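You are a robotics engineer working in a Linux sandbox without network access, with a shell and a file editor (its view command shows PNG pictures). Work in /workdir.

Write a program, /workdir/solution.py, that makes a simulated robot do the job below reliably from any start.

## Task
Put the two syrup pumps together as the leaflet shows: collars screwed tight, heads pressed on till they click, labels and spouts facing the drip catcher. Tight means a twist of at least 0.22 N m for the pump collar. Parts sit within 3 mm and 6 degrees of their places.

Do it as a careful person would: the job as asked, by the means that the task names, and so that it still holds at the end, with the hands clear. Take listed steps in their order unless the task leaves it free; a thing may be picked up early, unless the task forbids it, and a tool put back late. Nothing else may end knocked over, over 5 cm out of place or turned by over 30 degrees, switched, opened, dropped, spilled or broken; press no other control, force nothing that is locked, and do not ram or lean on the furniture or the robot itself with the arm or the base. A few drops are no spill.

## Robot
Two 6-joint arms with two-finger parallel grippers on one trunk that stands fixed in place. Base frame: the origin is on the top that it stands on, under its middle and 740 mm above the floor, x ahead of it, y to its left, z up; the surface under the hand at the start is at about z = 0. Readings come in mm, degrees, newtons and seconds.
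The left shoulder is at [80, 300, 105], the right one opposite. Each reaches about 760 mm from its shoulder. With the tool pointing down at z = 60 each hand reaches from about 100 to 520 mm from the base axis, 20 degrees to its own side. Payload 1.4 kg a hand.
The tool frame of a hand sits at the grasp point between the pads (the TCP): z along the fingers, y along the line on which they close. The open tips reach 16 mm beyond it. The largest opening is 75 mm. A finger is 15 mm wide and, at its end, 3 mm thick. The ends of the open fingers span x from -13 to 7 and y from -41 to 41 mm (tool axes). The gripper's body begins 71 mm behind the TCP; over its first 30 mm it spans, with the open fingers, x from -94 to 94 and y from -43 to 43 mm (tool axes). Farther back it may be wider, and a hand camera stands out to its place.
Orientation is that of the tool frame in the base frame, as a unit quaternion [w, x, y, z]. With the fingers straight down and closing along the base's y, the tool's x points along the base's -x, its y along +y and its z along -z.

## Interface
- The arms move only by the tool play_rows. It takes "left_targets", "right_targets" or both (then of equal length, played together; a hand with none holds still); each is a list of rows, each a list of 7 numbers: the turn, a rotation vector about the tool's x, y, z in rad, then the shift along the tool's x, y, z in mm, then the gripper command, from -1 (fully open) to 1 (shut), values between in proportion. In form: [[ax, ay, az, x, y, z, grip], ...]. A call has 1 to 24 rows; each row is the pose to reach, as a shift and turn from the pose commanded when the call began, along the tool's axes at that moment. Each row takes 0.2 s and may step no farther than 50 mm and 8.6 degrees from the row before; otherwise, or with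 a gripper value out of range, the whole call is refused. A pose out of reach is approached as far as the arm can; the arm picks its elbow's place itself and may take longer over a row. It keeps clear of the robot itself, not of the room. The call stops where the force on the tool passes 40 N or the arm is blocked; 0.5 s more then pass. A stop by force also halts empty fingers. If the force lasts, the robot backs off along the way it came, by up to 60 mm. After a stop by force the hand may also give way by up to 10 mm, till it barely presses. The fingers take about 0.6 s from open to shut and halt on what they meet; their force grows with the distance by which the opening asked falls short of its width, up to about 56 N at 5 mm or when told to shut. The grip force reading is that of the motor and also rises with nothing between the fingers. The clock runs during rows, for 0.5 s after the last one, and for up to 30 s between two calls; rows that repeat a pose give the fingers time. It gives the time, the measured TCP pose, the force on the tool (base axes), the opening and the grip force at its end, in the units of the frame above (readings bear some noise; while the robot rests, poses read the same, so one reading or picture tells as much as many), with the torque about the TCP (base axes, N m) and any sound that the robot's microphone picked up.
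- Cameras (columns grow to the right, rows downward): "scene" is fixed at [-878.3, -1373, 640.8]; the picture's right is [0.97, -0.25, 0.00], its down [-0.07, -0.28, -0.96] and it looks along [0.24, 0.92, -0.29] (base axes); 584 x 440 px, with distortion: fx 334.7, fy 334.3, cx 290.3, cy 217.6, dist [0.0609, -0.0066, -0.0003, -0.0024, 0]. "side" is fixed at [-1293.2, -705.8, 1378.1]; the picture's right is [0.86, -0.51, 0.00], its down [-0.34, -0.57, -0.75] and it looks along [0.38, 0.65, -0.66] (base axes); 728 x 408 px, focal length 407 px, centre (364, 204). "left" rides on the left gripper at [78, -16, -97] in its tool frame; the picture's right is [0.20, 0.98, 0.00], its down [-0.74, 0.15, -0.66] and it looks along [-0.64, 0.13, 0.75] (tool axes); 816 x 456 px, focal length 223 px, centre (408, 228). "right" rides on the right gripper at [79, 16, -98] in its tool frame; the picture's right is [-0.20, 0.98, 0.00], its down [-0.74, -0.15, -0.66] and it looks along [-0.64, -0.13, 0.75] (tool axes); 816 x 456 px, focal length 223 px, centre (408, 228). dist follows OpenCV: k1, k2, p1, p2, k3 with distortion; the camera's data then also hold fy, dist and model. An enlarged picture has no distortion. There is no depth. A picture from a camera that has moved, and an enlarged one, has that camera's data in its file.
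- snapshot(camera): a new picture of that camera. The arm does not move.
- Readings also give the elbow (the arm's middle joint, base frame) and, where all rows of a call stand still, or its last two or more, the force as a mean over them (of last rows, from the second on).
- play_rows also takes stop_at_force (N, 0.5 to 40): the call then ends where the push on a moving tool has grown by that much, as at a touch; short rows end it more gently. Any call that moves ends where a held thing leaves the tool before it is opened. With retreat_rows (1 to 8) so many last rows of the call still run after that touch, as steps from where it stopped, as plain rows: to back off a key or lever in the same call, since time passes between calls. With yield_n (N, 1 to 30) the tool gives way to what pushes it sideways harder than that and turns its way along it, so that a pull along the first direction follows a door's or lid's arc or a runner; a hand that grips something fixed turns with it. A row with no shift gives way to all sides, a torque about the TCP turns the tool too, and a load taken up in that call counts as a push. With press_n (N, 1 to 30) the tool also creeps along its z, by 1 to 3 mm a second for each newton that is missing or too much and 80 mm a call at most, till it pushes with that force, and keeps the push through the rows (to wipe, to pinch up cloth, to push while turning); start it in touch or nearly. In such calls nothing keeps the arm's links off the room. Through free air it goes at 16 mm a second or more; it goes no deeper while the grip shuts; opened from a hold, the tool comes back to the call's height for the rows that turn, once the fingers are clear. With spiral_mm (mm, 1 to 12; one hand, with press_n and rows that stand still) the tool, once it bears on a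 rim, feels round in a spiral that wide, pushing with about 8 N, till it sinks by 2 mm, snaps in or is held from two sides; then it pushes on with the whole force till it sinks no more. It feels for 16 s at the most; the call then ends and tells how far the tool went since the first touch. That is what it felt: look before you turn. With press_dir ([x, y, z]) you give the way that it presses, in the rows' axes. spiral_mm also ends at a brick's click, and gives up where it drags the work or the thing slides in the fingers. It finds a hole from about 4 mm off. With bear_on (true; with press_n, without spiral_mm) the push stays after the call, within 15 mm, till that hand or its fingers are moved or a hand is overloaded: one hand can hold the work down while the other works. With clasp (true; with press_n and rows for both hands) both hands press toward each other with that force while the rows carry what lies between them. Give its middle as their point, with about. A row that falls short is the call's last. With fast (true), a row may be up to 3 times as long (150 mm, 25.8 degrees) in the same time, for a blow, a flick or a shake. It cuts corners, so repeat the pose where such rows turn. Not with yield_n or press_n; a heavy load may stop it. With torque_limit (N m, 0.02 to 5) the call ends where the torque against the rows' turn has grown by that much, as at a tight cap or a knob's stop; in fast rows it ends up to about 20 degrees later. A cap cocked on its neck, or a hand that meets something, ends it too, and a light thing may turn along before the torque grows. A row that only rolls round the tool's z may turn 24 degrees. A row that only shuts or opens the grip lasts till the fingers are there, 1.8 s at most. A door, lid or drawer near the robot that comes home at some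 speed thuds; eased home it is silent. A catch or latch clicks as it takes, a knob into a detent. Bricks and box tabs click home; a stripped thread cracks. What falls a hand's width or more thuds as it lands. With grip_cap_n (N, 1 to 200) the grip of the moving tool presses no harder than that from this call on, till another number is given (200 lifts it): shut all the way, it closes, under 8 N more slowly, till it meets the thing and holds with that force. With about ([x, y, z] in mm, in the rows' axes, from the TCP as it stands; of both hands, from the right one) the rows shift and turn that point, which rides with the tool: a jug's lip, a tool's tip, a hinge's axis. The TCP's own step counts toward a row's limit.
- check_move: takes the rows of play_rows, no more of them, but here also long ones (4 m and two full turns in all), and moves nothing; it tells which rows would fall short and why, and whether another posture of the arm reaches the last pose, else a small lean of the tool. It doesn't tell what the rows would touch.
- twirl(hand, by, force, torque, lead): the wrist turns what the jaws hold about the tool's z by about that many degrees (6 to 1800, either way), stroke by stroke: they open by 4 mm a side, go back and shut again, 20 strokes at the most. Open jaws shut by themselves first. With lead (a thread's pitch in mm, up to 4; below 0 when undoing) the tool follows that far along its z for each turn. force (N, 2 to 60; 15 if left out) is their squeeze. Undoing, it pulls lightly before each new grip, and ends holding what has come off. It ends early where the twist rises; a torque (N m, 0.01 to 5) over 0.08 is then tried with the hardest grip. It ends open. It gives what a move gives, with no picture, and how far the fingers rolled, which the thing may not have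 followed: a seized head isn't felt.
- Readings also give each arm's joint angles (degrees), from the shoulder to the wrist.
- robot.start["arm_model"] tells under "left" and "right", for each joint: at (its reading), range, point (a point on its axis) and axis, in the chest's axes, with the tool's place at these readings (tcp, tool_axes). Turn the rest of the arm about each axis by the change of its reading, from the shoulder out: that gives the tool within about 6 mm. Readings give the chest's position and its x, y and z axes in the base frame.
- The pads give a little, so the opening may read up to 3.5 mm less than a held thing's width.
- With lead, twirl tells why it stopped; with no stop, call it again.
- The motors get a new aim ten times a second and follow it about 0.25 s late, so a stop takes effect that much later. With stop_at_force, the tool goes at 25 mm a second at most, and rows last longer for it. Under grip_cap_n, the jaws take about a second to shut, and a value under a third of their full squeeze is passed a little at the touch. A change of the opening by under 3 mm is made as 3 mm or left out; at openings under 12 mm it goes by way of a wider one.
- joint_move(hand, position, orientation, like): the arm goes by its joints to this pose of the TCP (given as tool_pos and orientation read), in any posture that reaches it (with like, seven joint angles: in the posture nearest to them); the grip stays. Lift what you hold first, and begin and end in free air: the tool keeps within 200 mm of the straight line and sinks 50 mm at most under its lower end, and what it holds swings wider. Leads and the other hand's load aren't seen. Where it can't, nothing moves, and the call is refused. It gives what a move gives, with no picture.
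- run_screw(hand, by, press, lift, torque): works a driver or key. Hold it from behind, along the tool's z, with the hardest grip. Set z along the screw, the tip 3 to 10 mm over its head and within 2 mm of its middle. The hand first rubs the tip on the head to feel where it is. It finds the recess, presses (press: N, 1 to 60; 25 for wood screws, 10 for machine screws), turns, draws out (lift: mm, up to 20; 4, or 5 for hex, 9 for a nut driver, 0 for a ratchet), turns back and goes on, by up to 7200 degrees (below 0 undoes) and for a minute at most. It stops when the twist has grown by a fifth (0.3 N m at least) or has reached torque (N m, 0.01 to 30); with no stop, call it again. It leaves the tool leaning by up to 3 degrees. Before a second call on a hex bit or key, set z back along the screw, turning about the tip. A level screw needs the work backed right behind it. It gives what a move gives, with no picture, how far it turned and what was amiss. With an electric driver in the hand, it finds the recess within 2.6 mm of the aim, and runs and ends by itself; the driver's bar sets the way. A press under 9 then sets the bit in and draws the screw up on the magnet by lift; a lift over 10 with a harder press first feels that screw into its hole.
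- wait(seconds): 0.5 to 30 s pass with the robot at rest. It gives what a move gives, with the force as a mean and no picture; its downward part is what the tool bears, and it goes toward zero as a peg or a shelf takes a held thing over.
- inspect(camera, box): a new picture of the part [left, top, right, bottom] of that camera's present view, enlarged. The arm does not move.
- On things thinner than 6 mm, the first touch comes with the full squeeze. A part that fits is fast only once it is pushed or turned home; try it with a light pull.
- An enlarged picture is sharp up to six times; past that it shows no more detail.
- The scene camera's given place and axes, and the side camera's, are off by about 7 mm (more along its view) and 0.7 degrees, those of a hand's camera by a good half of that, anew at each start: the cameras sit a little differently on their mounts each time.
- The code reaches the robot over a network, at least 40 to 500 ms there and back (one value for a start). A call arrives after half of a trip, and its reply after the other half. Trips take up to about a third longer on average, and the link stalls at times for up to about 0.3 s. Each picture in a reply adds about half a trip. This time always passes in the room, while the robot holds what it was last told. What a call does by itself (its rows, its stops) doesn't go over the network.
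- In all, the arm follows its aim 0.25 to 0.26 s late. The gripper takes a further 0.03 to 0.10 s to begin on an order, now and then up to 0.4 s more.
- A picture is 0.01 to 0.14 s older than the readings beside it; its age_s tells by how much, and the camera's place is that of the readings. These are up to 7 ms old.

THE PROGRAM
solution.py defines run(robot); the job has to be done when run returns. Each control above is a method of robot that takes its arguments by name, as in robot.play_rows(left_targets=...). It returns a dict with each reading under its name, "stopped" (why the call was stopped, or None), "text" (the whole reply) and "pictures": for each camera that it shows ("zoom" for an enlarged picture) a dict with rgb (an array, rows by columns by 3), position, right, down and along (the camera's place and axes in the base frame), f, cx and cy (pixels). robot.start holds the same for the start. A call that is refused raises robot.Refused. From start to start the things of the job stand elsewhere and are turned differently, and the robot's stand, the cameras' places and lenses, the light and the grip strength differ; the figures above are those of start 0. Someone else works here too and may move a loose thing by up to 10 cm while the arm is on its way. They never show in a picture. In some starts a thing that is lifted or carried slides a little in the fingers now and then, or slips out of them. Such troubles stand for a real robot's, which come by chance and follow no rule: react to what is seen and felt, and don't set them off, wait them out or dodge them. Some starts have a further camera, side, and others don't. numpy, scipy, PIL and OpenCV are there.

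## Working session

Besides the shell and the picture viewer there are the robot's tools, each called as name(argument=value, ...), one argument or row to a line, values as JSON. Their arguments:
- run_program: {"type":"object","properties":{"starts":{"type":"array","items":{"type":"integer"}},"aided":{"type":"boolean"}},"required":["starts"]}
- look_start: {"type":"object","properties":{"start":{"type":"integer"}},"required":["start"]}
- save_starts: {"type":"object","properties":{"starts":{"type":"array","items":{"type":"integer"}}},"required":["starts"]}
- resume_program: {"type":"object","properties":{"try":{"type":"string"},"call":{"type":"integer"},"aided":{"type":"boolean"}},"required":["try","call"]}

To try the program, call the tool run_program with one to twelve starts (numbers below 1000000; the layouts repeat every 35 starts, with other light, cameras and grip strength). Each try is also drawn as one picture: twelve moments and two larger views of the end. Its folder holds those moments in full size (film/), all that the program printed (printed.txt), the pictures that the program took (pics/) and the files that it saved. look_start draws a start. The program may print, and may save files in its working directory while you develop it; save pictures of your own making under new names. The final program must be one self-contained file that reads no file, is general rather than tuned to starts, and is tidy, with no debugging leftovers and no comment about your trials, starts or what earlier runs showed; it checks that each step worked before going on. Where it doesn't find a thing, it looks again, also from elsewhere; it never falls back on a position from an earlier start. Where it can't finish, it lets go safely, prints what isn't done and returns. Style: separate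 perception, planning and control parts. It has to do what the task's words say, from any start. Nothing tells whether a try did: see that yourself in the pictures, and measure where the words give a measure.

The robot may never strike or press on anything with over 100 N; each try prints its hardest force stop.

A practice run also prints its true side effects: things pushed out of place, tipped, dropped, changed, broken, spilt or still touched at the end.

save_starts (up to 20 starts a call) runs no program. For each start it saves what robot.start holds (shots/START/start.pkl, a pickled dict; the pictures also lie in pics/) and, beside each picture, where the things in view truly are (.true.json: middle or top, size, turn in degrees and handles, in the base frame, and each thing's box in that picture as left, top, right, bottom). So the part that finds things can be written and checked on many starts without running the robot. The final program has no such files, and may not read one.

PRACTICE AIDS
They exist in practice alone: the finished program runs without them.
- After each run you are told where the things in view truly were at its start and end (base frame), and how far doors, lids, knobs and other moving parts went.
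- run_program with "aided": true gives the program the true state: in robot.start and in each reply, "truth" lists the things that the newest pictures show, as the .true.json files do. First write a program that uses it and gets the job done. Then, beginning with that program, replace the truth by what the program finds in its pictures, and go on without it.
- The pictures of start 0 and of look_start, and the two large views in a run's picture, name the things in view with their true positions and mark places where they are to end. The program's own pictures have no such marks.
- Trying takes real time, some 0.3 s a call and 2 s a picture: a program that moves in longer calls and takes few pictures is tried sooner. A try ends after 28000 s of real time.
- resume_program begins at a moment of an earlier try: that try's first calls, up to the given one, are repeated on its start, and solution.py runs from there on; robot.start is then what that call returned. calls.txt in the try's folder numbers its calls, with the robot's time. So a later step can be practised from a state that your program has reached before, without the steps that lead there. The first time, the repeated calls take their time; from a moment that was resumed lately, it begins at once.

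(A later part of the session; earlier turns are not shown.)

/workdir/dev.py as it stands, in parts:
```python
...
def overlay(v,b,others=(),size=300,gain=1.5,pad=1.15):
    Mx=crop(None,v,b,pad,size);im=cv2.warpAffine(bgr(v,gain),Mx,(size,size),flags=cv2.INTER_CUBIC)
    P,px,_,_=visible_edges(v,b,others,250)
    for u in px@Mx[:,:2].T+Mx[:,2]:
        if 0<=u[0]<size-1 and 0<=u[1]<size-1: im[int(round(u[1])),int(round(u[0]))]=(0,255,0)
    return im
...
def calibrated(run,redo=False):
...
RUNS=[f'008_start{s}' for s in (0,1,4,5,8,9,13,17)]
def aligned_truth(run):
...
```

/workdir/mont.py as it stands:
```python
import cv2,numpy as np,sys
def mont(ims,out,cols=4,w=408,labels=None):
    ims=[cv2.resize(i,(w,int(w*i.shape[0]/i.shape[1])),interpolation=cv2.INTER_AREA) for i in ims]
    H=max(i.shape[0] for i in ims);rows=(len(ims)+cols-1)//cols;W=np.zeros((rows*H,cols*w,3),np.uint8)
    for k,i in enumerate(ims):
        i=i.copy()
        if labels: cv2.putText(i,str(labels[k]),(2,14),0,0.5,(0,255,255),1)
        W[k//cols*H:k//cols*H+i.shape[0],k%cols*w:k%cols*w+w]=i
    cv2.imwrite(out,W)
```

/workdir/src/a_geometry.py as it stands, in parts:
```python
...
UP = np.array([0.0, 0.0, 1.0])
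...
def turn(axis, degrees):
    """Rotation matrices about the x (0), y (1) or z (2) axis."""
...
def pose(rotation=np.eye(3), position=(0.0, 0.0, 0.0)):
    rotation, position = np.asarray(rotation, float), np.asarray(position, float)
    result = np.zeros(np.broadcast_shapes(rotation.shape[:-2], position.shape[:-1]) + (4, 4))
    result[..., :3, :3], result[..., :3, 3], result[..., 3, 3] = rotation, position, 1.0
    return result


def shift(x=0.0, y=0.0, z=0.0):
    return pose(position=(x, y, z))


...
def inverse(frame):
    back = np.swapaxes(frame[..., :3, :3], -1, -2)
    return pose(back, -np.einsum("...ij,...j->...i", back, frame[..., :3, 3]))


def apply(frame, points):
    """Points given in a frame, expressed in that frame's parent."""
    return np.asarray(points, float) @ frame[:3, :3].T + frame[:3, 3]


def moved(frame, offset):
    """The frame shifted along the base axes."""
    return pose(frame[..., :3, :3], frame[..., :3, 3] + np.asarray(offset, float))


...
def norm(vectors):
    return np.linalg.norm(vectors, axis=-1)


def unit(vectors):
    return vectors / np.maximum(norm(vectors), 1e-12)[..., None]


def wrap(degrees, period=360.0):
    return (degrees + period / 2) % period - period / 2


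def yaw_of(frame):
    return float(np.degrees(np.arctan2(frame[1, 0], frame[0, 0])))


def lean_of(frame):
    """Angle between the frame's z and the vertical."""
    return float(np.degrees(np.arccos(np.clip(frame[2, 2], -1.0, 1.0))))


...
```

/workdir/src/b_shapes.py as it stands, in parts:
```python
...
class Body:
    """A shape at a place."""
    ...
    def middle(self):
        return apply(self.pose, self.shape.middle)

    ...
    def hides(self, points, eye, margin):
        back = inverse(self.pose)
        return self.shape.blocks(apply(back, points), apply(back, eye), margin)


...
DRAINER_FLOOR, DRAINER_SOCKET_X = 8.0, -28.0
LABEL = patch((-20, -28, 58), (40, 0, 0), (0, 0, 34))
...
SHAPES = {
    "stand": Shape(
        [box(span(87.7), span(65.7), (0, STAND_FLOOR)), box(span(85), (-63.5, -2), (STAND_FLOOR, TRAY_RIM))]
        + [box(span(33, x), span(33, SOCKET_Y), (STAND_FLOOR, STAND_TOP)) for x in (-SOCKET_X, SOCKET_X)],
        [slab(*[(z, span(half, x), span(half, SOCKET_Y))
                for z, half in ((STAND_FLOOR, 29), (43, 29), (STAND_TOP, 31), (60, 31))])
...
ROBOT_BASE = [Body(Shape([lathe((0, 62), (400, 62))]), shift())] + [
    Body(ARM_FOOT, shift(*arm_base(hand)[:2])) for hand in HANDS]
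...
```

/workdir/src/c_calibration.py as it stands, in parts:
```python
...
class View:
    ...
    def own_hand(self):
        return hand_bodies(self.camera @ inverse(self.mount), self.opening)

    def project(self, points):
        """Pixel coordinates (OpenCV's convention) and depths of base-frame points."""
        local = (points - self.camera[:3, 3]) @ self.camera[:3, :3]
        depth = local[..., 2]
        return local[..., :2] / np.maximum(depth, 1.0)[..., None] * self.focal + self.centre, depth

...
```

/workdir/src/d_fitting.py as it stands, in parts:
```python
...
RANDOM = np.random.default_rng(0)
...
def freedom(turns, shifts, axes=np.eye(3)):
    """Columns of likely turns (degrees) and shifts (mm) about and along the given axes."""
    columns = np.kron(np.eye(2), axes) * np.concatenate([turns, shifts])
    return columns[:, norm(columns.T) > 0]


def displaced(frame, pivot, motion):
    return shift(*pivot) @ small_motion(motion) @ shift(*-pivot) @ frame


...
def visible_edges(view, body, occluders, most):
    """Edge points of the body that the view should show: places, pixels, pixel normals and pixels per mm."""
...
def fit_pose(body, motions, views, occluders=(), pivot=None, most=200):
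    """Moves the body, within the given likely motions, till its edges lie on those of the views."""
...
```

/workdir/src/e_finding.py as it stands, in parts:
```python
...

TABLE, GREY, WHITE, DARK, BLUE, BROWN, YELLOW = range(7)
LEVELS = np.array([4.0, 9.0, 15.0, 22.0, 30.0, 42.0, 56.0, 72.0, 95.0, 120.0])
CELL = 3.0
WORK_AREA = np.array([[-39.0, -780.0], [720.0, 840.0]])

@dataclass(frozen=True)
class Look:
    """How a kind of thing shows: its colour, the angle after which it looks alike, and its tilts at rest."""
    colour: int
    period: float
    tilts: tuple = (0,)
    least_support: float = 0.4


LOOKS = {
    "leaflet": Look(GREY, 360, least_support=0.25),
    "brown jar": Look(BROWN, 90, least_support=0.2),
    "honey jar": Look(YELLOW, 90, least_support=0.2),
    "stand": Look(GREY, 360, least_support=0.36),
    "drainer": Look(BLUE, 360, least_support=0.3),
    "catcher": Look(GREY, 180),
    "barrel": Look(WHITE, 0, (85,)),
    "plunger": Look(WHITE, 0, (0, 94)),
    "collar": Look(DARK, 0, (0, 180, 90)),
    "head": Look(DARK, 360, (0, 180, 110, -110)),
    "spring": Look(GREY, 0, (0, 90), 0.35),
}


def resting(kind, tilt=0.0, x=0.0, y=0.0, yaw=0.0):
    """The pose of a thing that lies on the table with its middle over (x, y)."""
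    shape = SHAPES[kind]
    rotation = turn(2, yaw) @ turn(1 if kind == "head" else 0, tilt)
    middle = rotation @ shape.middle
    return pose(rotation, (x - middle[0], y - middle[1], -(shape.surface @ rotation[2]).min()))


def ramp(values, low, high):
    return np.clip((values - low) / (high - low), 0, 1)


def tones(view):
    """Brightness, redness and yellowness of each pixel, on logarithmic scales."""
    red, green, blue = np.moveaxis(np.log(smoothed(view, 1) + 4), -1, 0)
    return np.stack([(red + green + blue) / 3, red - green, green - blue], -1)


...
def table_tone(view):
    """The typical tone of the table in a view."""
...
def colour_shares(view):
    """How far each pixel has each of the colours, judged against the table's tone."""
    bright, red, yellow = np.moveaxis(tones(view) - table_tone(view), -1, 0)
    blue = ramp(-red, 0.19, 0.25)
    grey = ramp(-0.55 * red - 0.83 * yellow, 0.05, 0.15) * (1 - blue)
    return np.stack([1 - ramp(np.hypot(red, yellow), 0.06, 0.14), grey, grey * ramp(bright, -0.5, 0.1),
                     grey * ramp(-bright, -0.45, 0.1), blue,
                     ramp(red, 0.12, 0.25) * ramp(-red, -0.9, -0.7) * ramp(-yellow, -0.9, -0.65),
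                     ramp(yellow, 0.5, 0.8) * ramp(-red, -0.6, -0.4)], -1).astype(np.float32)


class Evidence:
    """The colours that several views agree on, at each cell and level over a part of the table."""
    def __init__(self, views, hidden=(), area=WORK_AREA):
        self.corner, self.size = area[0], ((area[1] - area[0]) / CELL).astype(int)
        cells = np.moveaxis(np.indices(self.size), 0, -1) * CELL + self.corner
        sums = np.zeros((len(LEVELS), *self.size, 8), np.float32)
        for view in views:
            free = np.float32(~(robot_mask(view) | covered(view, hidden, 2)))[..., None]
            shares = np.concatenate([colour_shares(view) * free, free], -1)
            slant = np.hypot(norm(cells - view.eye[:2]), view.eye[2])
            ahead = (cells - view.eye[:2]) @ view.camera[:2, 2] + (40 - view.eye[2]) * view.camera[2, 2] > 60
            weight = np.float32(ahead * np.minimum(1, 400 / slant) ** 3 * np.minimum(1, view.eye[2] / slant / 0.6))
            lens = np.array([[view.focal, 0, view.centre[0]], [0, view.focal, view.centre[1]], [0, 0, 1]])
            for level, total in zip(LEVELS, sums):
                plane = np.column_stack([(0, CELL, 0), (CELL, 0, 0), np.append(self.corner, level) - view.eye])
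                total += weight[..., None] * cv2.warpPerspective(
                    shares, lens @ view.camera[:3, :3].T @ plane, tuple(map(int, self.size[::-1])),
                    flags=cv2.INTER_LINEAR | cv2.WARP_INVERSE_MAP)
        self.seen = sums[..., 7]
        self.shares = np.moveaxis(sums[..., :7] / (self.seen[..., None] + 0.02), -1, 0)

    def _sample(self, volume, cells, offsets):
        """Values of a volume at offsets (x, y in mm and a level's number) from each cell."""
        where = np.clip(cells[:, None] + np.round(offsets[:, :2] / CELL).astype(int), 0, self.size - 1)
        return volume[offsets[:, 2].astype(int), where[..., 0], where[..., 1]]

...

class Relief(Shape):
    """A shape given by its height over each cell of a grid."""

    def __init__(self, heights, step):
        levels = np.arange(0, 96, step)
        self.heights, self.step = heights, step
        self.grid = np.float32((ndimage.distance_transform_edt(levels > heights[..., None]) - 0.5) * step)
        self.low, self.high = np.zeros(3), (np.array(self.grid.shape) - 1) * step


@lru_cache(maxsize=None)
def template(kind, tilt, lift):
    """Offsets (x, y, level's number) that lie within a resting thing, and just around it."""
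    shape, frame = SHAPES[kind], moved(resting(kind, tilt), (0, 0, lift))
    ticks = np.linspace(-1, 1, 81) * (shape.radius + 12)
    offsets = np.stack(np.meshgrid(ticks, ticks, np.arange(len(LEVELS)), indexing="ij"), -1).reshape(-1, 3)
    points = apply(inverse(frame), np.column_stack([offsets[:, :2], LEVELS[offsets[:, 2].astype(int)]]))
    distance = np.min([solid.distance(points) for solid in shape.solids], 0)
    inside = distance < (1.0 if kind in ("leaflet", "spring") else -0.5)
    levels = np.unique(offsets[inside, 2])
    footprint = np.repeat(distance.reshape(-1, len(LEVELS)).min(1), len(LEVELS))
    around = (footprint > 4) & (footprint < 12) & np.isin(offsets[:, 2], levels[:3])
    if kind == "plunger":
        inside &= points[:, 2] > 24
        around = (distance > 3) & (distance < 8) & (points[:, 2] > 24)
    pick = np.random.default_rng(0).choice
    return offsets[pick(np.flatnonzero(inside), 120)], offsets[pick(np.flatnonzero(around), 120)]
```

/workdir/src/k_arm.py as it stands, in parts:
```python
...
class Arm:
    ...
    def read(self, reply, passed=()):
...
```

View /workdir/pics/a.png

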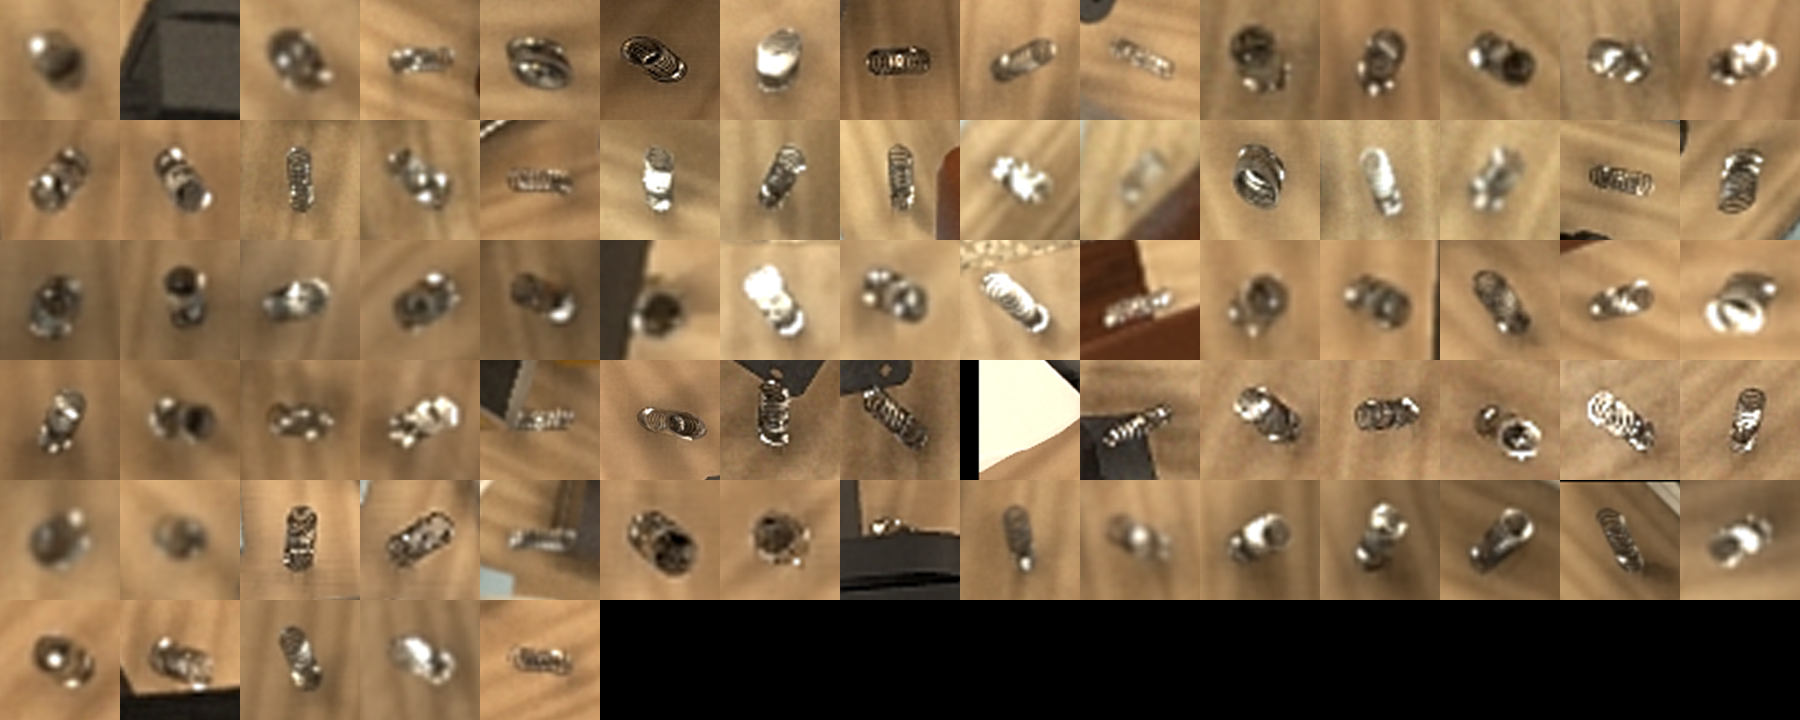

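```bash
cd /workdir && python3 - <<'E'
s=open('src/e_finding.py').read()
s=s.replace('''TABLE, GREY, WHITE, DARK, BLUE, BROWN, YELLOW = range(7)''','''TABLE, GREY, WHITE, DARK, BLUE, BROWN, YELLOW, SPECKLED = range(8)''')
a=s.index('@dataclass(frozen=True)\nclass Look');b=s.index('def resting')
s=s[:a]+'''@dataclass(frozen=True)
class Look:
    """How a kind of thing shows, and how many there are.

    period: the turn after which it looks alike (0 if round); tilts: how it can rest, the usual way first.
    """
    count: int
    colour: int
    period: float
    tilts: tuple = (0,)
    least_support: float = 0.45


LOOKS = {
    "leaflet": Look(2, WHITE, 360, least_support=0.25),
    "brown jar": Look(1, BROWN, 90, least_support=0.2),
    "honey jar": Look(1, YELLOW, 90, least_support=0.2),
    "drainer": Look(2, BLUE, 360, least_support=0.3),
    "stand": Look(1, GREY, 360, least_support=0.36),
    "catcher": Look(1, GREY, 180, (0, 180)),
    "barrel": Look(2, WHITE, 0, (85,)),
    "plunger": Look(2, WHITE, 0, (0, 94), 0.4),
    "collar": Look(2, DARK, 0, (0, 180, 90)),
    "head": Look(2, DARK, 360, (0, 180, 110, -110)),
    "spring": Look(2, SPECKLED, 0, (0, 90), 0.3),
}


'''+s[b:]
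s=s.replace('''    bright, red, yellow = np.moveaxis(tones(view) - table_tone(view), -1, 0)
''','''    bright, red, yellow = np.moveaxis(tones(view) - table_tone(view), -1, 0)
    detail = np.abs(bright - cv2.GaussianBlur(bright, (0, 0), 4.0))
''')
s=s.replace('''ramp(-red, -0.6, -0.4)], -1).astype(np.float32)''','''ramp(-red, -0.6, -0.4),
                     ramp(cv2.GaussianBlur(detail, (0, 0), 1.2), 0.04, 0.14) * ramp(-yellow, -0.25, -0.1)],
                    -1).astype(np.float32)''')
s=s.replace('*self.size, 8), np.float32)','*self.size, 9), np.float32)').replace('sums[..., 7]','sums[..., -1]').replace('sums[..., :7]','sums[..., :-1]')
s=s.replace('''        cells = np.moveaxis(np.indices(self.size), 0, -1) * CELL + self.corner
        sums =''','''        self.cells = cells = np.moveaxis(np.indices(self.size), 0, -1) * CELL + self.corner
        self.taken = np.zeros(self.size, np.uint8)
        sums =''')
a=s.index('    def _sample');b=s.index('class Relief')
s=s[:a]+'''    def explain(self, body):
        """Takes a known body out of the evidence."""
        low, high = body.bounds
        near = ((self.cells > low[:2] - 9) & (self.cells < high[:2] + 9)).all(-1)
        for level, shares in zip(LEVELS, np.moveaxis(self.shares, 1, 0)):
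            distance = body.distance(np.column_stack([self.cells[near], np.full(near.sum(), level)]))
            shares[GREY:, near] *= distance > 4
        for skin in body.shape.skins:
            outline = np.round((apply(body.pose, skin)[:, :2] - self.corner) / CELL).astype(np.int32)
            cv2.fillConvexPoly(self.taken, cv2.convexHull(np.ascontiguousarray(outline[:, ::-1])), 1)

    def _mean(self, volume, cells, offsets):
        """Mean of a volume over offsets (x, y in mm and a level's number) from each cell."""
        where = np.clip(cells[:, None] + np.round(offsets[:, :2] / CELL).astype(int), 0, self.size - 1)
        return volume[offsets[:, 2].astype(int), where[..., 0], where[..., 1]].mean(1)

    def candidates(self, kind, tilt, count):
        """The best places, as (score, pose), where the kind's colour fills its form and stops around it."""
        look, radius = LOOKS[kind], SHAPES[kind].radius
        inner, outer = template(kind, tilt)
        volume = self.shares[look.colour] ** 2
        surround = np.maximum(volume, 0.7 - self.shares[TABLE]) if kind == "leaflet" else volume
        stride = max(int(radius / 45), 1)
        core = inner[np.argmin(norm(inner[:, :2]) + 0.01 * inner[:, 2])]
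        likely = ndimage.maximum_filter(volume[int(core[2])], 2 * int(norm(core[:2]) / CELL) + 3) > 0.12
        cells = np.argwhere(likely[::stride, ::stride]) * stride
        period = look.period or (360 if tilt % 180 else 1)
        found = []
        for yaw in np.arange(0, period, np.clip(500 / radius, 4, 15)):
            within, around = inner @ turn(2, yaw).T, outer @ turn(2, yaw).T
            best = cells[np.argsort(self._mean(surround, cells, around[::10]) - self._mean(volume, cells, within[::8]))[:1000]]
            score = self._mean(volume, best, within) - self._mean(surround, best, around)
            found += [(score[k], *best[k] * CELL + self.corner, yaw) for k in np.argsort(-score)[:500]]
        found, chosen = np.array(sorted(found, reverse=True)).reshape(-1, 4), []
        while len(found) and len(chosen) < count and found[0, 0] > 0.08:
            score, x, y, yaw = found[0]
            chosen.append((score, resting(kind, tilt, x, y, yaw)))
            found = found[(norm(found[:, 1:3] - (x, y)) > 0.6 * radius) | (np.abs(wrap(found[:, 3] - yaw, period)) > 50)]
        return chosen

    def clutter(self):
        """A body that encloses all that is neither bare table nor explained."""
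        unknown = ~ndimage.binary_dilation(self.taken, iterations=4) & (self.seen[0] > 0.05)
        filled = np.logical_and.accumulate(self.shares[TABLE, :7] < 0.25) & unknown
        filled = ndimage.binary_opening(filled, np.ones((1, 4, 4)))[:, ::2, ::2]
        heights = np.where(filled, LEVELS[:7, None, None] + 5, -1).max(0)
        return Body(Relief(heights, 2 * CELL), shift(*self.corner))


'''+s[b:]
a=s.index('@lru_cache(maxsize=None)\ndef template')
s=s[:a]+'''@lru_cache(maxsize=None)
def template(kind, tilt):
    """Offsets (x, y, level's number) that lie within a resting thing, and just around it."""
    shape, frame = SHAPES[kind], resting(kind, tilt)
    ticks = np.linspace(-1, 1, 121) * (shape.radius + 12)
    offsets = np.stack(np.meshgrid(ticks, ticks, np.arange(len(LEVELS)), indexing="ij"), -1).reshape(-1, 3)
    points = apply(inverse(frame), np.column_stack([offsets[:, :2], LEVELS[offsets[:, 2].astype(int)]]))
    distance = np.min([solid.distance(points) for solid in shape.solids], 0)
    inside = distance < -0.5
    footprint = np.repeat(distance.reshape(-1, len(LEVELS)).min(1), len(LEVELS))
    around = (footprint > 4) & (footprint < 12) & np.isin(offsets[:, 2], np.unique(offsets[inside, 2])[:3])
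    if kind == "leaflet":
        front = (points[:, 1] < -65) & (offsets[:, 2] == 0)
        inside, around = (distance < 1.5) & front, (footprint > 4) & (footprint < 25) & front
    if kind == "plunger":
        inside &= points[:, 2] > 28
        around = (distance > 3) & (distance < 8) & (points[:, 2] > 28)
    pick = np.random.default_rng(0).choice
    return offsets[pick(np.flatnonzero(inside), 120)], offsets[pick(np.flatnonzero(around), 120)]
'''
open('src/e_finding.py','w').write(s)
E
cat > src/f_scene.py <<'E'
# ======================================================================================
# Perception: the things on the table
# ======================================================================================

JARS = ("brown jar", "honey jar")


@dataclass(eq=False)
class Thing(Body):
    """A body of a known kind; fitted tells that it has reached its place in the assembly."""
    kind: str
    fitted: bool = False


def heading_axes(frame):
    """Axes whose z is vertical and whose x is the level direction across the frame's z."""
    across = np.cross(UP, frame[:3, 2]) if 20 < lean_of(frame) < 160 else frame[:3, 0] * (1, 1, 0)
    return np.column_stack([unit(across), np.cross(UP, unit(across)), UP])


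def loose_freedom(thing, spread, height, lean):
    """Likely motions of a thing that rests near its pose: spread and height in mm, lean in degrees."""
    lying, is_round = 20 < lean_of(thing.pose) < 160, LOOKS[thing.kind].period == 0
    spin = 0.0 if is_round and not lying else min(np.degrees(1.3 * spread / thing.shape.radius), 10)
    return freedom([lean, 0.0 if is_round and lying else lean, spin], [spread, spread, height], heading_axes(thing.pose))


def overlap(first, second):
    """How deep the first body reaches into the second."""
    return -second.distance(np.vstack([apply(first.pose, first.shape.surface), first.middle])).min()


def nearest_views(views, body, count):
    showing = [view for view in views if view.inside(*view.project(body.middle), border=-20)]
    return sorted(showing, key=lambda view: norm(view.eye - body.middle) / view.focal)[:count]


def label_votes(jar, views, occluders):
    """For each of a jar's four sides: how much of it the views show, and how white its label's place is."""
    across, up = np.meshgrid(np.linspace(0.15, 0.85, 8), np.linspace(0.15, 0.85, 6))
    spots = LABEL[0] + np.outer(across, LABEL[1] - LABEL[0]) + np.outer(up, LABEL[3] - LABEL[0])
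    votes = np.zeros((4, 2))
    for side, view in itertools.product(range(4), views):
        frame = jar.pose @ pose(turn(2, 90 * side))
        points = apply(frame, spots)
        pixels, depth = view.project(points)
        seen = view.inside(pixels, depth)
        for other in (*view.own_hand(), *view.robot, *occluders):
            seen[seen] = ~other.hides(points[seen], view.eye, 3.0)
        facing = -frame[:3, 1] @ unit(view.eye - points.mean(0))
        if facing > 0.15 and seen.sum() > 5:
            colours = view.rgb[tuple(np.round(pixels[seen]).astype(int).T[::-1])] + 4.0
            weight = seen.mean() * min(facing * view.focal / depth.mean() * 4, 1) ** 2
            votes[side] += weight * np.array([1, np.mean(colours[:, 2] / colours[:, 0] > 0.55)])
    return votes


class Scene:
    """All that is known to be on the table."""

    def __init__(self):
        self.things, self.clutter = [], None

    def of(self, *kinds):
        return [thing for thing in self.things if thing.kind in kinds]

    def others(self, *things):
        return [other for other in self.things if other not in things]

    def obstacles(self, *without):
        return self.others(*without) + ROBOT_BASE + ([self.clutter] if self.clutter else [])

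    def evidence(self, views, area=WORK_AREA):
        evidence = Evidence(views, self.of("leaflet", *JARS), area)
        for thing in self.things:
            evidence.explain(thing)
        return evidence

    def _guesses(self, kind, evidence, tilts):
        guesses = [guess for tilt in tilts for guess in evidence.candidates(kind, tilt, 4 + 2 * LOOKS[kind].count)]
        if kind == "plunger":
            guesses += [(0.5, drainer.pose @ shift(DRAINER_SOCKET_X, 0, DRAINER_FLOOR)) for drainer in self.of("drainer")]
        return guesses

    def search(self, kind, evidence, views, tilts):
        """Adds the things of a kind that are missing, as far as the views show them."""
        look, found = LOOKS[kind], []
        for score, frame in self._guesses(kind, evidence, tilts):
            thing = Thing(SHAPES[kind], frame, kind)
            if kind in ("barrel", "head"):
                motions = loose_freedom(replace(thing, pose=moved(frame, (0, 0, 2))), 4, 4, 5 if kind == "barrel" else 3)
            else:
                motions = loose_freedom(thing, 12 if kind == "leaflet" else 4, 2.5, 0.3)
            fit = fit_pose(thing, motions, nearest_views(views, thing, 9), self.things, most=100)
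            if fit.support > look.least_support and fit.seen > 30:
                found.append((fit.support + 0.4 * score, replace(thing, pose=fit.pose)))
        for _, thing in sorted(found, key=lambda entry: -entry[0]):
            apart = all(overlap(thing, other) < 3.5 and norm(thing.middle - other.middle) > 12 for other in self.things)
            if apart and len(self.of(kind)) < look.count:
                self.things.append(thing)
                evidence.explain(thing)

    def take_stock(self, views):
        """Finds all things that are missing, the large ones first, and what else lies about."""
        evidence = self.evidence(views)
        for kind, look in LOOKS.items():
            if len(self.of(kind)) < look.count:
                self.search(kind, evidence, views, look.tilts[:1])
            if kind == JARS[-1]:
                evidence = self.evidence(views)
        self.clutter = evidence.clutter()
E
cat > t.py <<'E'
exec(open('dev.py').read())
for run in RUNS[int(sys.argv[1]):int(sys.argv[2])]:
    V,M=calibrated(run);G,B=aligned_truth(run);t=time.time();S=Scene();S.take_stock(V);s='%s %.0fs '%(run,time.time()-t)
    pickle.dump(([(t.kind,t.pose) for t in S.things],S.clutter.shape.heights),open(f'pics/scene_{run}.pkl','wb'))
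    for k,l in LOOKS.items():
        s+=' |'+k[:5]
        for b in S.of(k):
            c=[o for kk,o in B if kk==k and norm(o.middle-b.middle)<12]
            s+=' %.1f'%norm(c[0].middle-b.middle) if c else ' (%d,%d,%d)'%(*b.middle[:2],yaw_of(b.pose))
            if c and k in ('stand','head','drainer'): s+='/%.0f'%wrap(yaw_of(b.pose)-yaw_of(c[0].pose))
            if k in JARS:
                v=label_votes(b,V,S.others(b));i=int(round(wrap(yaw_of(c[0].pose)-yaw_of(b.pose))/90))%4
                s+=' ['+' '.join('%.1f:%.2f'%(x[0],x[1]/(x[0]+1e-6)) for x in np.roll(v,-i,0))+']'
        s+=' MISSING'*(l.count-len(S.of(k)))
    print(s,flush=True)
E
export OMP_NUM_THREADS=1; python3 t.py 0 4 & python3 t.py 4 8; wait
```

```text
008_start8 20s  |leafl (589,-670,-90) (607,384,-90) |brown 10.8 [1.0:0.37 3.3:0.37 5.8:0.00 0.1:0.62] |honey 1.5 [0.0:0.00 2.8:0.00 5.0:0.00 1.4:0.00] |drain 1.0/-0 0.8/180 |stand 0.4/-0 |catch 0.3 |barre 0.7 MISSING |plung 4.2 0.6 |colla 0.8 0.8 |head 0.8/1 0.9/-1 |sprin 0.9 0.6
008_start0 21s  |leafl (535,237,-90) (526,-767,-92) |brown 2.0 [0.0:0.00 1.0:0.00 0.8:0.00 3.5:0.00] |honey 3.4 [4.6:0.69 0.4:0.19 0.0:0.00 4.6:0.00] |drain 3.9/-0 1.1/180 |stand 1.2/0 |catch 0.5 |barre 2.8 1.5 |plung 0.5 0.9 |colla 1.6 0.6 |head 1.9/1 MISSING |sprin 1.2 1.0
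008_start1 18s  |leafl (559,179,-85) (603,-791,-91) |brown 1.9 [1.2:0.86 2.0:0.00 3.1:0.00 2.0:0.00] |honey 1.3 [0.0:0.00 4.0:0.00 2.4:0.00 1.0:0.00] |drain 0.5/180 0.7/-0 |stand 6.1/5 |catch 0.2 |barre 1.8 1.6 |plung 7.1 0.7 |colla 0.4 0.9 |head 0.7/-1 MISSING |sprin 1.2 0.9
008_start9 19s  |leafl (593,175,-90) (583,-789,-90) |brown 0.8 [0.0:0.00 1.0:0.00 0.8:0.06 3.1:0.00] |honey 4.0 [3.1:0.97 7.4:0.00 3.8:0.00 0.0:0.00] |drain 3.6/-0 2.0/179 |stand 2.8/179 |catch 3.0 |barre 2.2 4.3 |plung 3.7 2.7 |colla 2.8 2.2 |head 1.9/0 MISSING |sprin 3.4 5.0
008_start4 17s  |leafl (610,-466,-90) (619,590,-88) |brown 1.5 [0.0:0.00 0.0:0.00 3.9:0.31 4.5:0.00] |honey 1.7 [0.0:0.00 2.8:0.00 6.8:0.00 1.8:0.00] |drain 1.9/180 1.0/-0 |stand 0.7/-0 |catch 0.7 |barre 0.8 2.3 |plung 0.7 1.6 |colla 1.3 2.0 |head 1.3/0 1.2/-0 |sprin 1.6 0.9
008_start13 19s  |leafl (610,160,-89) (731,-742,-178) |brown 2.7 [1.6:0.99 2.5:0.00 3.0:0.00 0.0:0.00] |honey 1.5 [1.0:0.81 0.0:0.00 3.3:0.00 3.2:0.00] |drain 1.2/-180 0.7/-0 |stand 0.6/0 |catch 1.0 |barre 2.0 1.8 |plung 1.1 2.2 |colla 1.1 1.9 |head 1.3/0 1.3/-0 |sprin 1.0 1.5
008_start5 19s  |leafl (597,287,-92) (588,-670,-90) |brown 5.0 [0.1:0.37 3.9:0.03 2.0:0.00 1.0:0.00] |honey 1.5 [1.4:0.92 0.0:0.00 2.5:0.00 3.7:0.00] |drain 2.3/-0 2.0/180 |stand 2.3/-0 |catch 2.2 |barre 1.7 2.8 |plung 1.8 2.4 |colla 1.2 1.7 |head 2.7/0 2.3/-0 |sprin 2.1 3.6
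008_start17 18s  |leafl (587,-672,-91) (606,374,-90) |brown 1.2 [2.6:0.52 4.0:0.00 0.0:0.00 1.1:0.18] |honey 5.4 [1.5:0.36 1.0:0.08 3.0:0.00 0.0:0.00] |drain 1.4/-1 (196,373,114) |stand 0.6/0 |catch 0.6 |barre 1.6 1.1 |plung 0.6 1.0 |colla 0.2 1.0 |head 0.8/-1 MISSING |sprin 0.6 0.4
```

```bash
cd /workdir && cat >> dev.py <<'E'
def load_scene(run):
    T,H=pickle.load(open(f'pics/scene_{run}.pkl','rb'));S=Scene();S.things=[Thing(SHAPES[k],p,k) for k,p in T];S.clutter=Body(Relief(H,2*CELL),shift(*WORK_AREA[0]));return S
E
cat > t.py <<'E'
exec(open('dev.py').read())
ims=[]
for run,kind in [('008_start9','stand'),('008_start1','stand'),('008_start8','brown jar'),('008_start17','honey jar'),('008_start0','head'),('008_start1','head'),('008_start17','head'),('008_start8','barrel')]:
    V,M=calibrated(run);G,B=aligned_truth(run);S=load_scene(run)
    T=[b for k,b in B if k==kind];T.sort(key=lambda b:-min(norm(b.middle-o.middle) for o in S.of(kind)));b=T[0]
    keep=[t for t in S.things if list(LOOKS).index(t.kind)<list(LOOKS).index(kind)];got=S.of(kind)[0];S.things=keep;E=S.evidence(V);s=''
    for sc,f in S._guesses(kind,E,LOOKS[kind].tilts[:1]):
        th=Thing(SHAPES[kind],f,kind);ft=fit_pose(th,loose_freedom(th,4,2.5,.3),nearest_views(V,th,9),keep,most=100)
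        s+=' | %.2f %.2f d%.0f y%.0f'%(sc,ft.support,norm(th.middle-b.middle),wrap(yaw_of(f)-yaw_of(b.pose)))
    th=Thing(b.shape,b.pose,kind);ft=fit_pose(th,loose_freedom(th,2,2.5,.3),nearest_views(V,th,9),keep,most=100)
    print(run,kind,'true %.2f'%ft.support,s)
    vs=[v for v in nearest_views(V,b,12) if len(visible_edges(v,b,keep,100)[0])>10][:6]
    ims+=[overlay(v,got if kind in('stand',*JARS) else b,keep,250,pad=1.3) for v in vs]+[np.zeros((250,250,3),'u1')]*(6-len(vs))
mont(ims,'pics/a.png',6,250)
E
python3 t.py
```

```text
008_start9 stand true 0.59  | 0.49 0.34 d10 y179 | 0.45 0.28 d503 y-87 | 0.43 0.25 d617 y82 | 0.43 0.23 d32 y-78 | 0.43 0.29 d242 y87 | 0.41 0.27 d224 y-92
008_start1 stand true 0.60  | 0.59 0.24 d453 y-13 | 0.57 0.25 d350 y174 | 0.50 0.34 d2 y-177 | 0.49 0.17 d448 y165 | 0.49 0.61 d20 y13 | 0.48 0.21 d353 y-5
008_start8 brown jar true 0.47  | 0.42 0.29 d9 y142 | 0.27 0.30 d1059 y167 | 0.21 0.30 d980 y-141 | 0.18 0.33 d485 y161 | 0.17 0.13 d820 y167 | 0.16 0.33 d436 y142
008_start17 honey jar true 0.47  | 0.55 0.27 d6 y29 | 0.09 0.18 d54 y23
008_start0 head true 0.71  | 0.65 0.18 d215 y-26 | 0.52 0.30 d199 y-137 | 0.51 0.15 d178 y-38 | 0.50 0.13 d214 y72 | 0.50 0.19 d166 y97 | 0.50 0.16 d196 y137 | 0.50 0.25 d151 y-75 | 0.49 0.55 d400 y-161
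008_start1 head true 0.73  | 0.54 0.72 d313 y-149 | 0.53 0.15 d187 y60 | 0.53 0.20 d196 y146 | 0.52 0.43 d453 y-75 | 0.52 0.23 d811 y-26 | 0.52 0.42 d453 y109 | 0.51 0.40 d439 y48 | 0.50 0.43 d465 y-136
008_start17 head true 0.75  | 0.56 0.13 d459 y133 | 0.53 0.13 d471 y-39 | 0.52 0.14 d481 y47 | 0.52 0.25 d449 y-149 | 0.52 0.71 d618 y-88 | 0.45 0.09 d335 y170 | 0.45 0.23 d335 y-76 | 0.45 0.20 d319 y-137
008_start8 barrel true 0.66  | 0.72 0.32 d647 y159 | 0.63 0.45 d657 y-16 | 0.61 0.30 d24 y5 | 0.49 0.22 d21 y-172 | 0.46 0.23 d437 y-130 | 0.45 0.22 d387 y-137 | 0.41 0.22 d450 y-137 | 0.40 0.26 d63 y-172
```

View /workdir/pics/a.png

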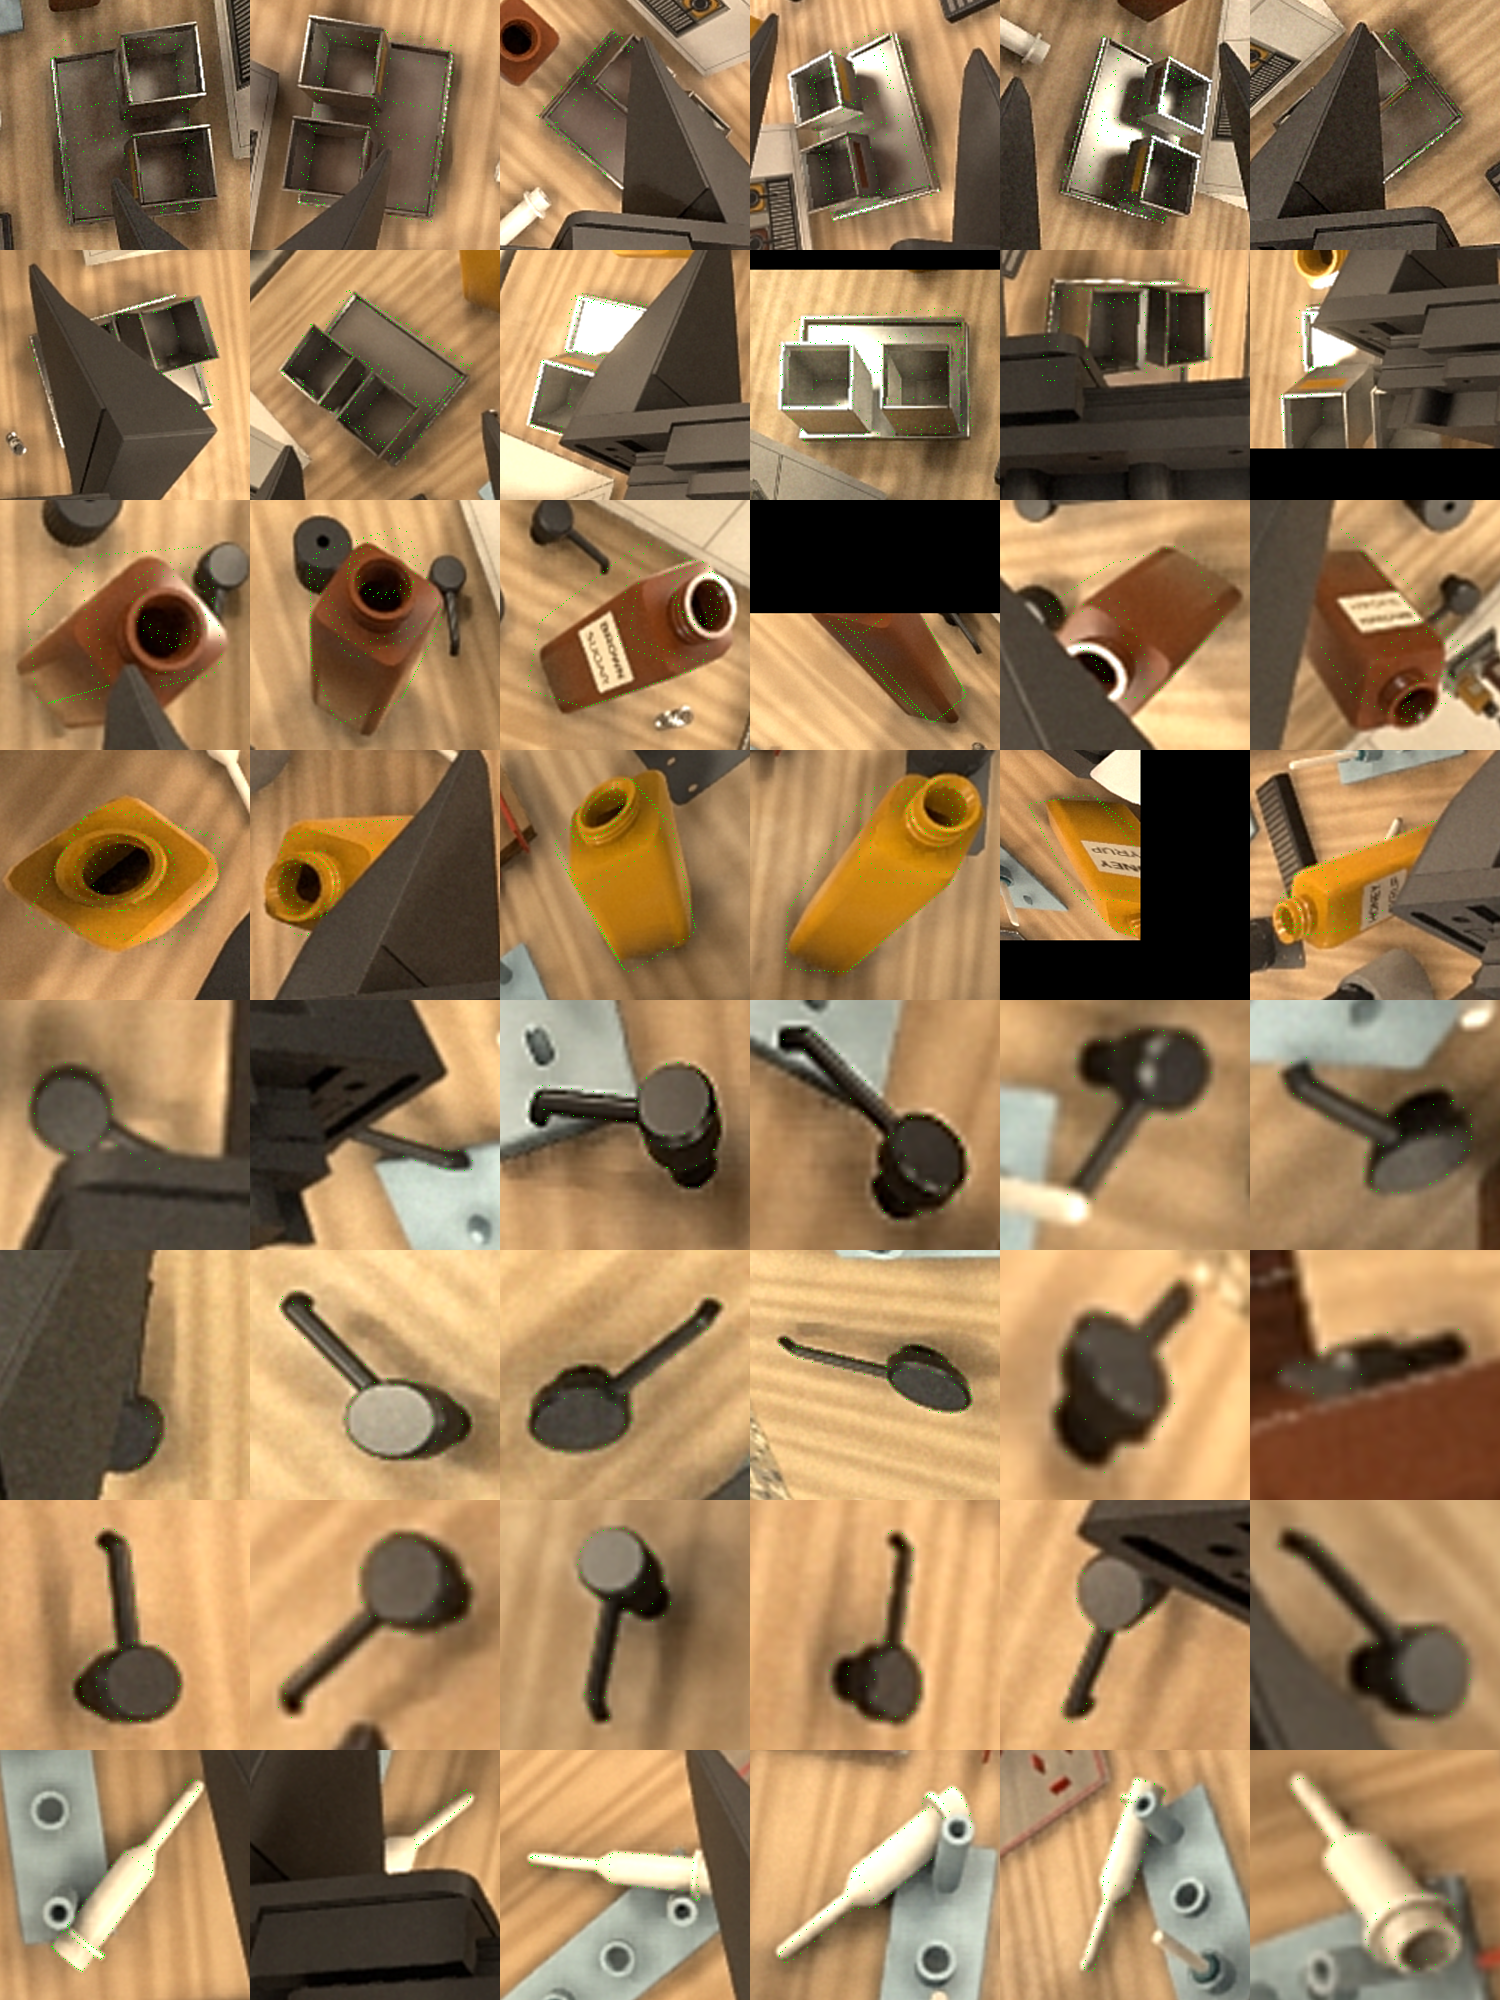

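```bash
cd /workdir && python3 - <<'E'
s=open('src/e_finding.py').read()
a=s.index('@dataclass(frozen=True)\nclass Look');b=s.index('def resting')
s=s[:a]+'''@dataclass(frozen=True)
class Look:
    """How many things of a kind there are, and how they show.

    period: the turn after which one looks alike (0 if it is round). support: the share of its
    edges that pictures usually show. tilts: how it can rest, the usual way first.
    """
    count: int
    colour: int
    period: float
    support: float
    tilts: tuple = (0,)


LOOKS = {
    "leaflet": Look(2, WHITE, 360, 0.4),
    "brown jar": Look(1, BROWN, 90, 0.36),
    "honey jar": Look(1, YELLOW, 90, 0.36),
    "drainer": Look(2, BLUE, 360, 0.48),
    "stand": Look(1, GREY, 360, 0.5),
    "catcher": Look(1, GREY, 180, 0.62, (0, 180)),
    "barrel": Look(2, WHITE, 0, 0.6, (85,)),
    "plunger": Look(2, WHITE, 0, 0.55, (0, 94)),
    "collar": Look(2, DARK, 0, 0.62, (0, 180, 90)),
    "head": Look(2, DARK, 360, 0.62, (0, 180, 110, -110)),
    "spring": Look(2, SPECKLED, 0, 0.42, (0, 90)),
}


'''+s[b:]
a=s.index('    def explain');b=s.index('    def _mean')
s=s[:a]+'''    def explain(self, thing):
        """Takes a known thing out of the evidence; only a drainer may have other things on it."""
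        footprint = np.zeros(self.size, np.uint8)
        for skin in thing.shape.skins:
            outline = np.round((apply(thing.pose, skin)[:, :2] - self.corner) / CELL).astype(np.int32)
            cv2.fillConvexPoly(footprint, cv2.convexHull(np.ascontiguousarray(outline[:, ::-1])), 1)
        self.taken |= footprint
        self.shares[BLUE if thing.kind == "drainer" else slice(GREY, None)] *= ~ndimage.binary_dilation(footprint)

'''+s[b:]
open('src/e_finding.py','w').write(s)
s=open('src/f_scene.py').read()
a=s.index('    def _guesses');b=s.index('    def take_stock')
s=s[:a]+'''    def _guesses(self, kind, evidence, tilts):
        guesses = [guess for tilt in tilts for guess in evidence.candidates(kind, tilt, 4 + 3 * LOOKS[kind].count)]
        if kind == "plunger":
            guesses += [(0.5, drainer.pose @ shift(DRAINER_SOCKET_X, 0, DRAINER_FLOOR)) for drainer in self.of("drainer")]
        return [(score, Thing(SHAPES[kind], frame, kind)) for score, frame in guesses]

    def _refined(self, guess, views):
        """The guess fitted to the views, and its support as a share of what is usual."""
        look, views = LOOKS[guess.kind], nearest_views(views, guess, 9)
        height, lean = {"barrel": (4, 5), "head": (5, 3)}.get(guess.kind, (2.5, 0.3))
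        for spread, needed in ((np.clip(guess.shape.radius / 10, 4, 12), 0.55), (3, 0)):
            fit = fit_pose(guess, loose_freedom(guess, spread, height, lean), views, self.things, most=100)
            guess, support = replace(guess, pose=fit.pose), fit.support / look.support * (fit.seen > 30)
            if support < needed:
                break
        return guess, support

    def _best_apart(self, found, count):
        """The best of the found things that leave room for each other and for the known ones."""
        chosen = []
        for _, support, thing in sorted(found, key=lambda entry: -entry[0]):
            rivals = self.things + [other for _, other in chosen]
            if support > 0.68 and len(chosen) < count and all(
                    overlap(thing, other) < 4 and norm(thing.middle - other.middle) > 12 for other in rivals):
                chosen.append((support, thing))
        return chosen

    def search(self, kind, evidence, views, tilts):
        """Adds the things of a kind that are missing, as far as the views show them."""
        missing, guesses, found = LOOKS[kind].count - len(self.of(kind)), self._guesses(kind, evidence, tilts), []
        for attempt in range(5):
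            for score, guess in guesses:
                jitter = RANDOM.normal(size=6) * (0, 0, 15, 8, 8, 0) + (0, 0, 180 * (attempt % 2), 0, 0, 0)
                start = displaced(guess.pose, guess.middle, jitter * (attempt > 0))
                thing, support = self._refined(replace(guess, pose=start), views)
                found.append((support + 0.6 * score, support, thing))
            chosen = self._best_apart(found, missing)
            sure = [thing for support, thing in chosen if support > 1]
            if len(sure) == missing or kind == "leaflet":
                break
            guesses = [(score, guess) for score, guess in guesses if score > 0.5 * guesses[0][0]
                       and all(norm(guess.middle - thing.middle) > thing.shape.radius for thing in sure)]
        for _, thing in chosen:
            self.things.append(thing)
            evidence.explain(thing)

'''+s[b:]
open('src/f_scene.py','w').write(s)
E
cat > tfind.py <<'E'
exec(open('dev.py').read())
for run in (RUNS[int(sys.argv[1]):int(sys.argv[2])]):
    V,M=calibrated(run);G,B=aligned_truth(run);t=time.time();S=Scene();S.take_stock(V);s='%s %.0fs '%(run,time.time()-t)
    pickle.dump(([(t.kind,t.pose) for t in S.things],S.clutter.shape.heights),open(f'pics/scene_{run}.pkl','wb'))
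    for k,l in LOOKS.items():
        s+=' |'+k[:5]
        for b in S.of(k):
            c=[o for kk,o in B if kk==k and norm(o.middle-b.middle)<12]
            s+=' %.1f'%norm(c[0].middle-b.middle) if c else ' (%d,%d,%d)'%(*b.middle[:2],yaw_of(b.pose))
            if c and k in ('stand','head'): s+='/%.0f'%wrap(yaw_of(b.pose)-yaw_of(c[0].pose))
            if k in JARS and c:
                v=label_votes(b,V,S.others(b));i=int(round(wrap(yaw_of(c[0].pose)-yaw_of(b.pose))/90))%4
                s+=' ['+' '.join('%.1f:%.1f'%(x[0],x[1]/(x[0]+1e-6)) for x in np.roll(v,-i,0))+']'
        s+=' MISSING'*(l.count-len(S.of(k)))
    print(s,flush=True)
E
export OMP_NUM_THREADS=1; python3 tfind.py 0 4 & python3 tfind.py 4 8; wait
```

```text
008_start8 32s  |leafl (589,-670,-90) (607,383,-90) |brown 9.9 [1.4:0.5 5.1:0.1 5.5:0.0 0.0:0.0] |honey 1.2 [0.0:0.0 2.9:0.0 5.0:0.0 1.5:0.0] |drain 1.0 0.9 |stand 0.5/-0 |catch 0.3 |barre 1.8 0.8 |plung 0.6 0.6 |colla 0.6 0.8 |head 0.8/1 0.8/-1 |sprin (285,-99,0) 1.0
008_start0 61s  |leafl (535,237,-90) (527,-766,-92) |brown 2.2 [0.0:0.0 1.0:0.0 0.8:0.0 3.4:0.0] |honey 1.1 [4.1:0.8 0.0:0.0 0.0:0.0 4.9:0.0] |drain 3.8 1.3 |stand 1.2/0 |catch 0.6 |barre 2.8 1.6 |plung 0.8 1.1 |colla 1.6 0.7 |head 0.9/0 0.8/1 |sprin 1.1 (238,337,0)
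008_start9 39s  |leafl (593,175,-90) (583,-789,-90) |brown 0.9 [0.0:0.0 1.0:0.0 0.8:0.1 3.1:0.0] |honey 4.1 [3.1:1.0 7.4:0.0 3.8:0.0 0.0:0.0] |drain 3.7 2.0 |stand 2.0/-0 |catch 3.0 |barre 2.2 4.3 |plung 3.7 2.7 |colla 2.9 2.1 |head 1.9/0 MISSING |sprin 3.4 4.7
008_start1 33s  |leafl (559,179,-85) (603,-791,-91) |brown 1.9 [1.1:0.9 2.0:0.0 3.1:0.0 2.0:0.0] |honey 1.5 [0.0:0.0 4.0:0.0 2.4:0.0 0.9:0.0] |drain 0.5 0.7 |stand 0.5/-0 |catch 0.2 |barre 1.8 1.6 |plung 0.8 1.6 |colla 0.4 0.9 |head 0.7/-1 (402,141,123) |sprin 1.2 1.0
008_start13 31s  |leafl (610,160,-89) (731,-742,-178) |brown 2.5 [1.6:1.0 2.6:0.0 3.3:0.0 0.0:0.0] |honey 1.3 [1.0:0.7 0.0:0.0 3.3:0.0 3.2:0.0] |drain 1.1 0.7 |stand 0.7/0 |catch 1.0 |barre 2.0 1.8 |plung 1.1 1.9 |colla 1.1 1.9 |head 1.4/0 1.3/-0 |sprin 1.0 1.5
008_start4 29s  |leafl (610,-466,-90) (619,590,-88) |brown 1.6 [0.0:0.0 0.0:0.0 4.0:0.3 4.5:0.0] |honey 2.0 [0.0:0.0 2.8:0.0 6.8:0.0 1.9:0.0] |drain 2.0 1.1 |stand 0.7/-0 |catch 0.7 |barre 0.8 2.3 |plung 0.5 1.6 |colla 1.3 2.0 |head 1.3/0 1.2/-0 |sprin 1.7 0.8
008_start17 30s  |leafl (587,-672,-91) (606,374,-90) |brown 0.6 [1.5:1.0 4.0:0.0 0.9:0.1 0.9:0.0] |honey 2.3 [0.9:0.9 0.9:0.0 3.2:0.0 0.2:0.0] |drain 1.3 (196,373,114) |stand 0.7/0 |catch 0.6 |barre 1.6 1.1 |plung 1.6 0.6 |colla 0.3 0.9 |head 1.2/0 0.8/-1 |sprin (272,-97,0) 0.6
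008_start5 30s  |leafl (597,287,-92) (587,-670,-90) |brown 3.4 [0.0:0.0 3.6:0.0 2.6:0.0 1.0:0.0] |honey 1.7 [1.4:0.9 0.0:0.0 2.5:0.0 3.6:0.0] |drain 2.3 2.1 |stand 2.1/-0 |catch 2.2 |barre 1.8 2.8 |plung 1.9 2.3 |colla 1.2 1.8 |head 2.7/0 2.3/-0 |sprin (282,-100,0) 2.4
```

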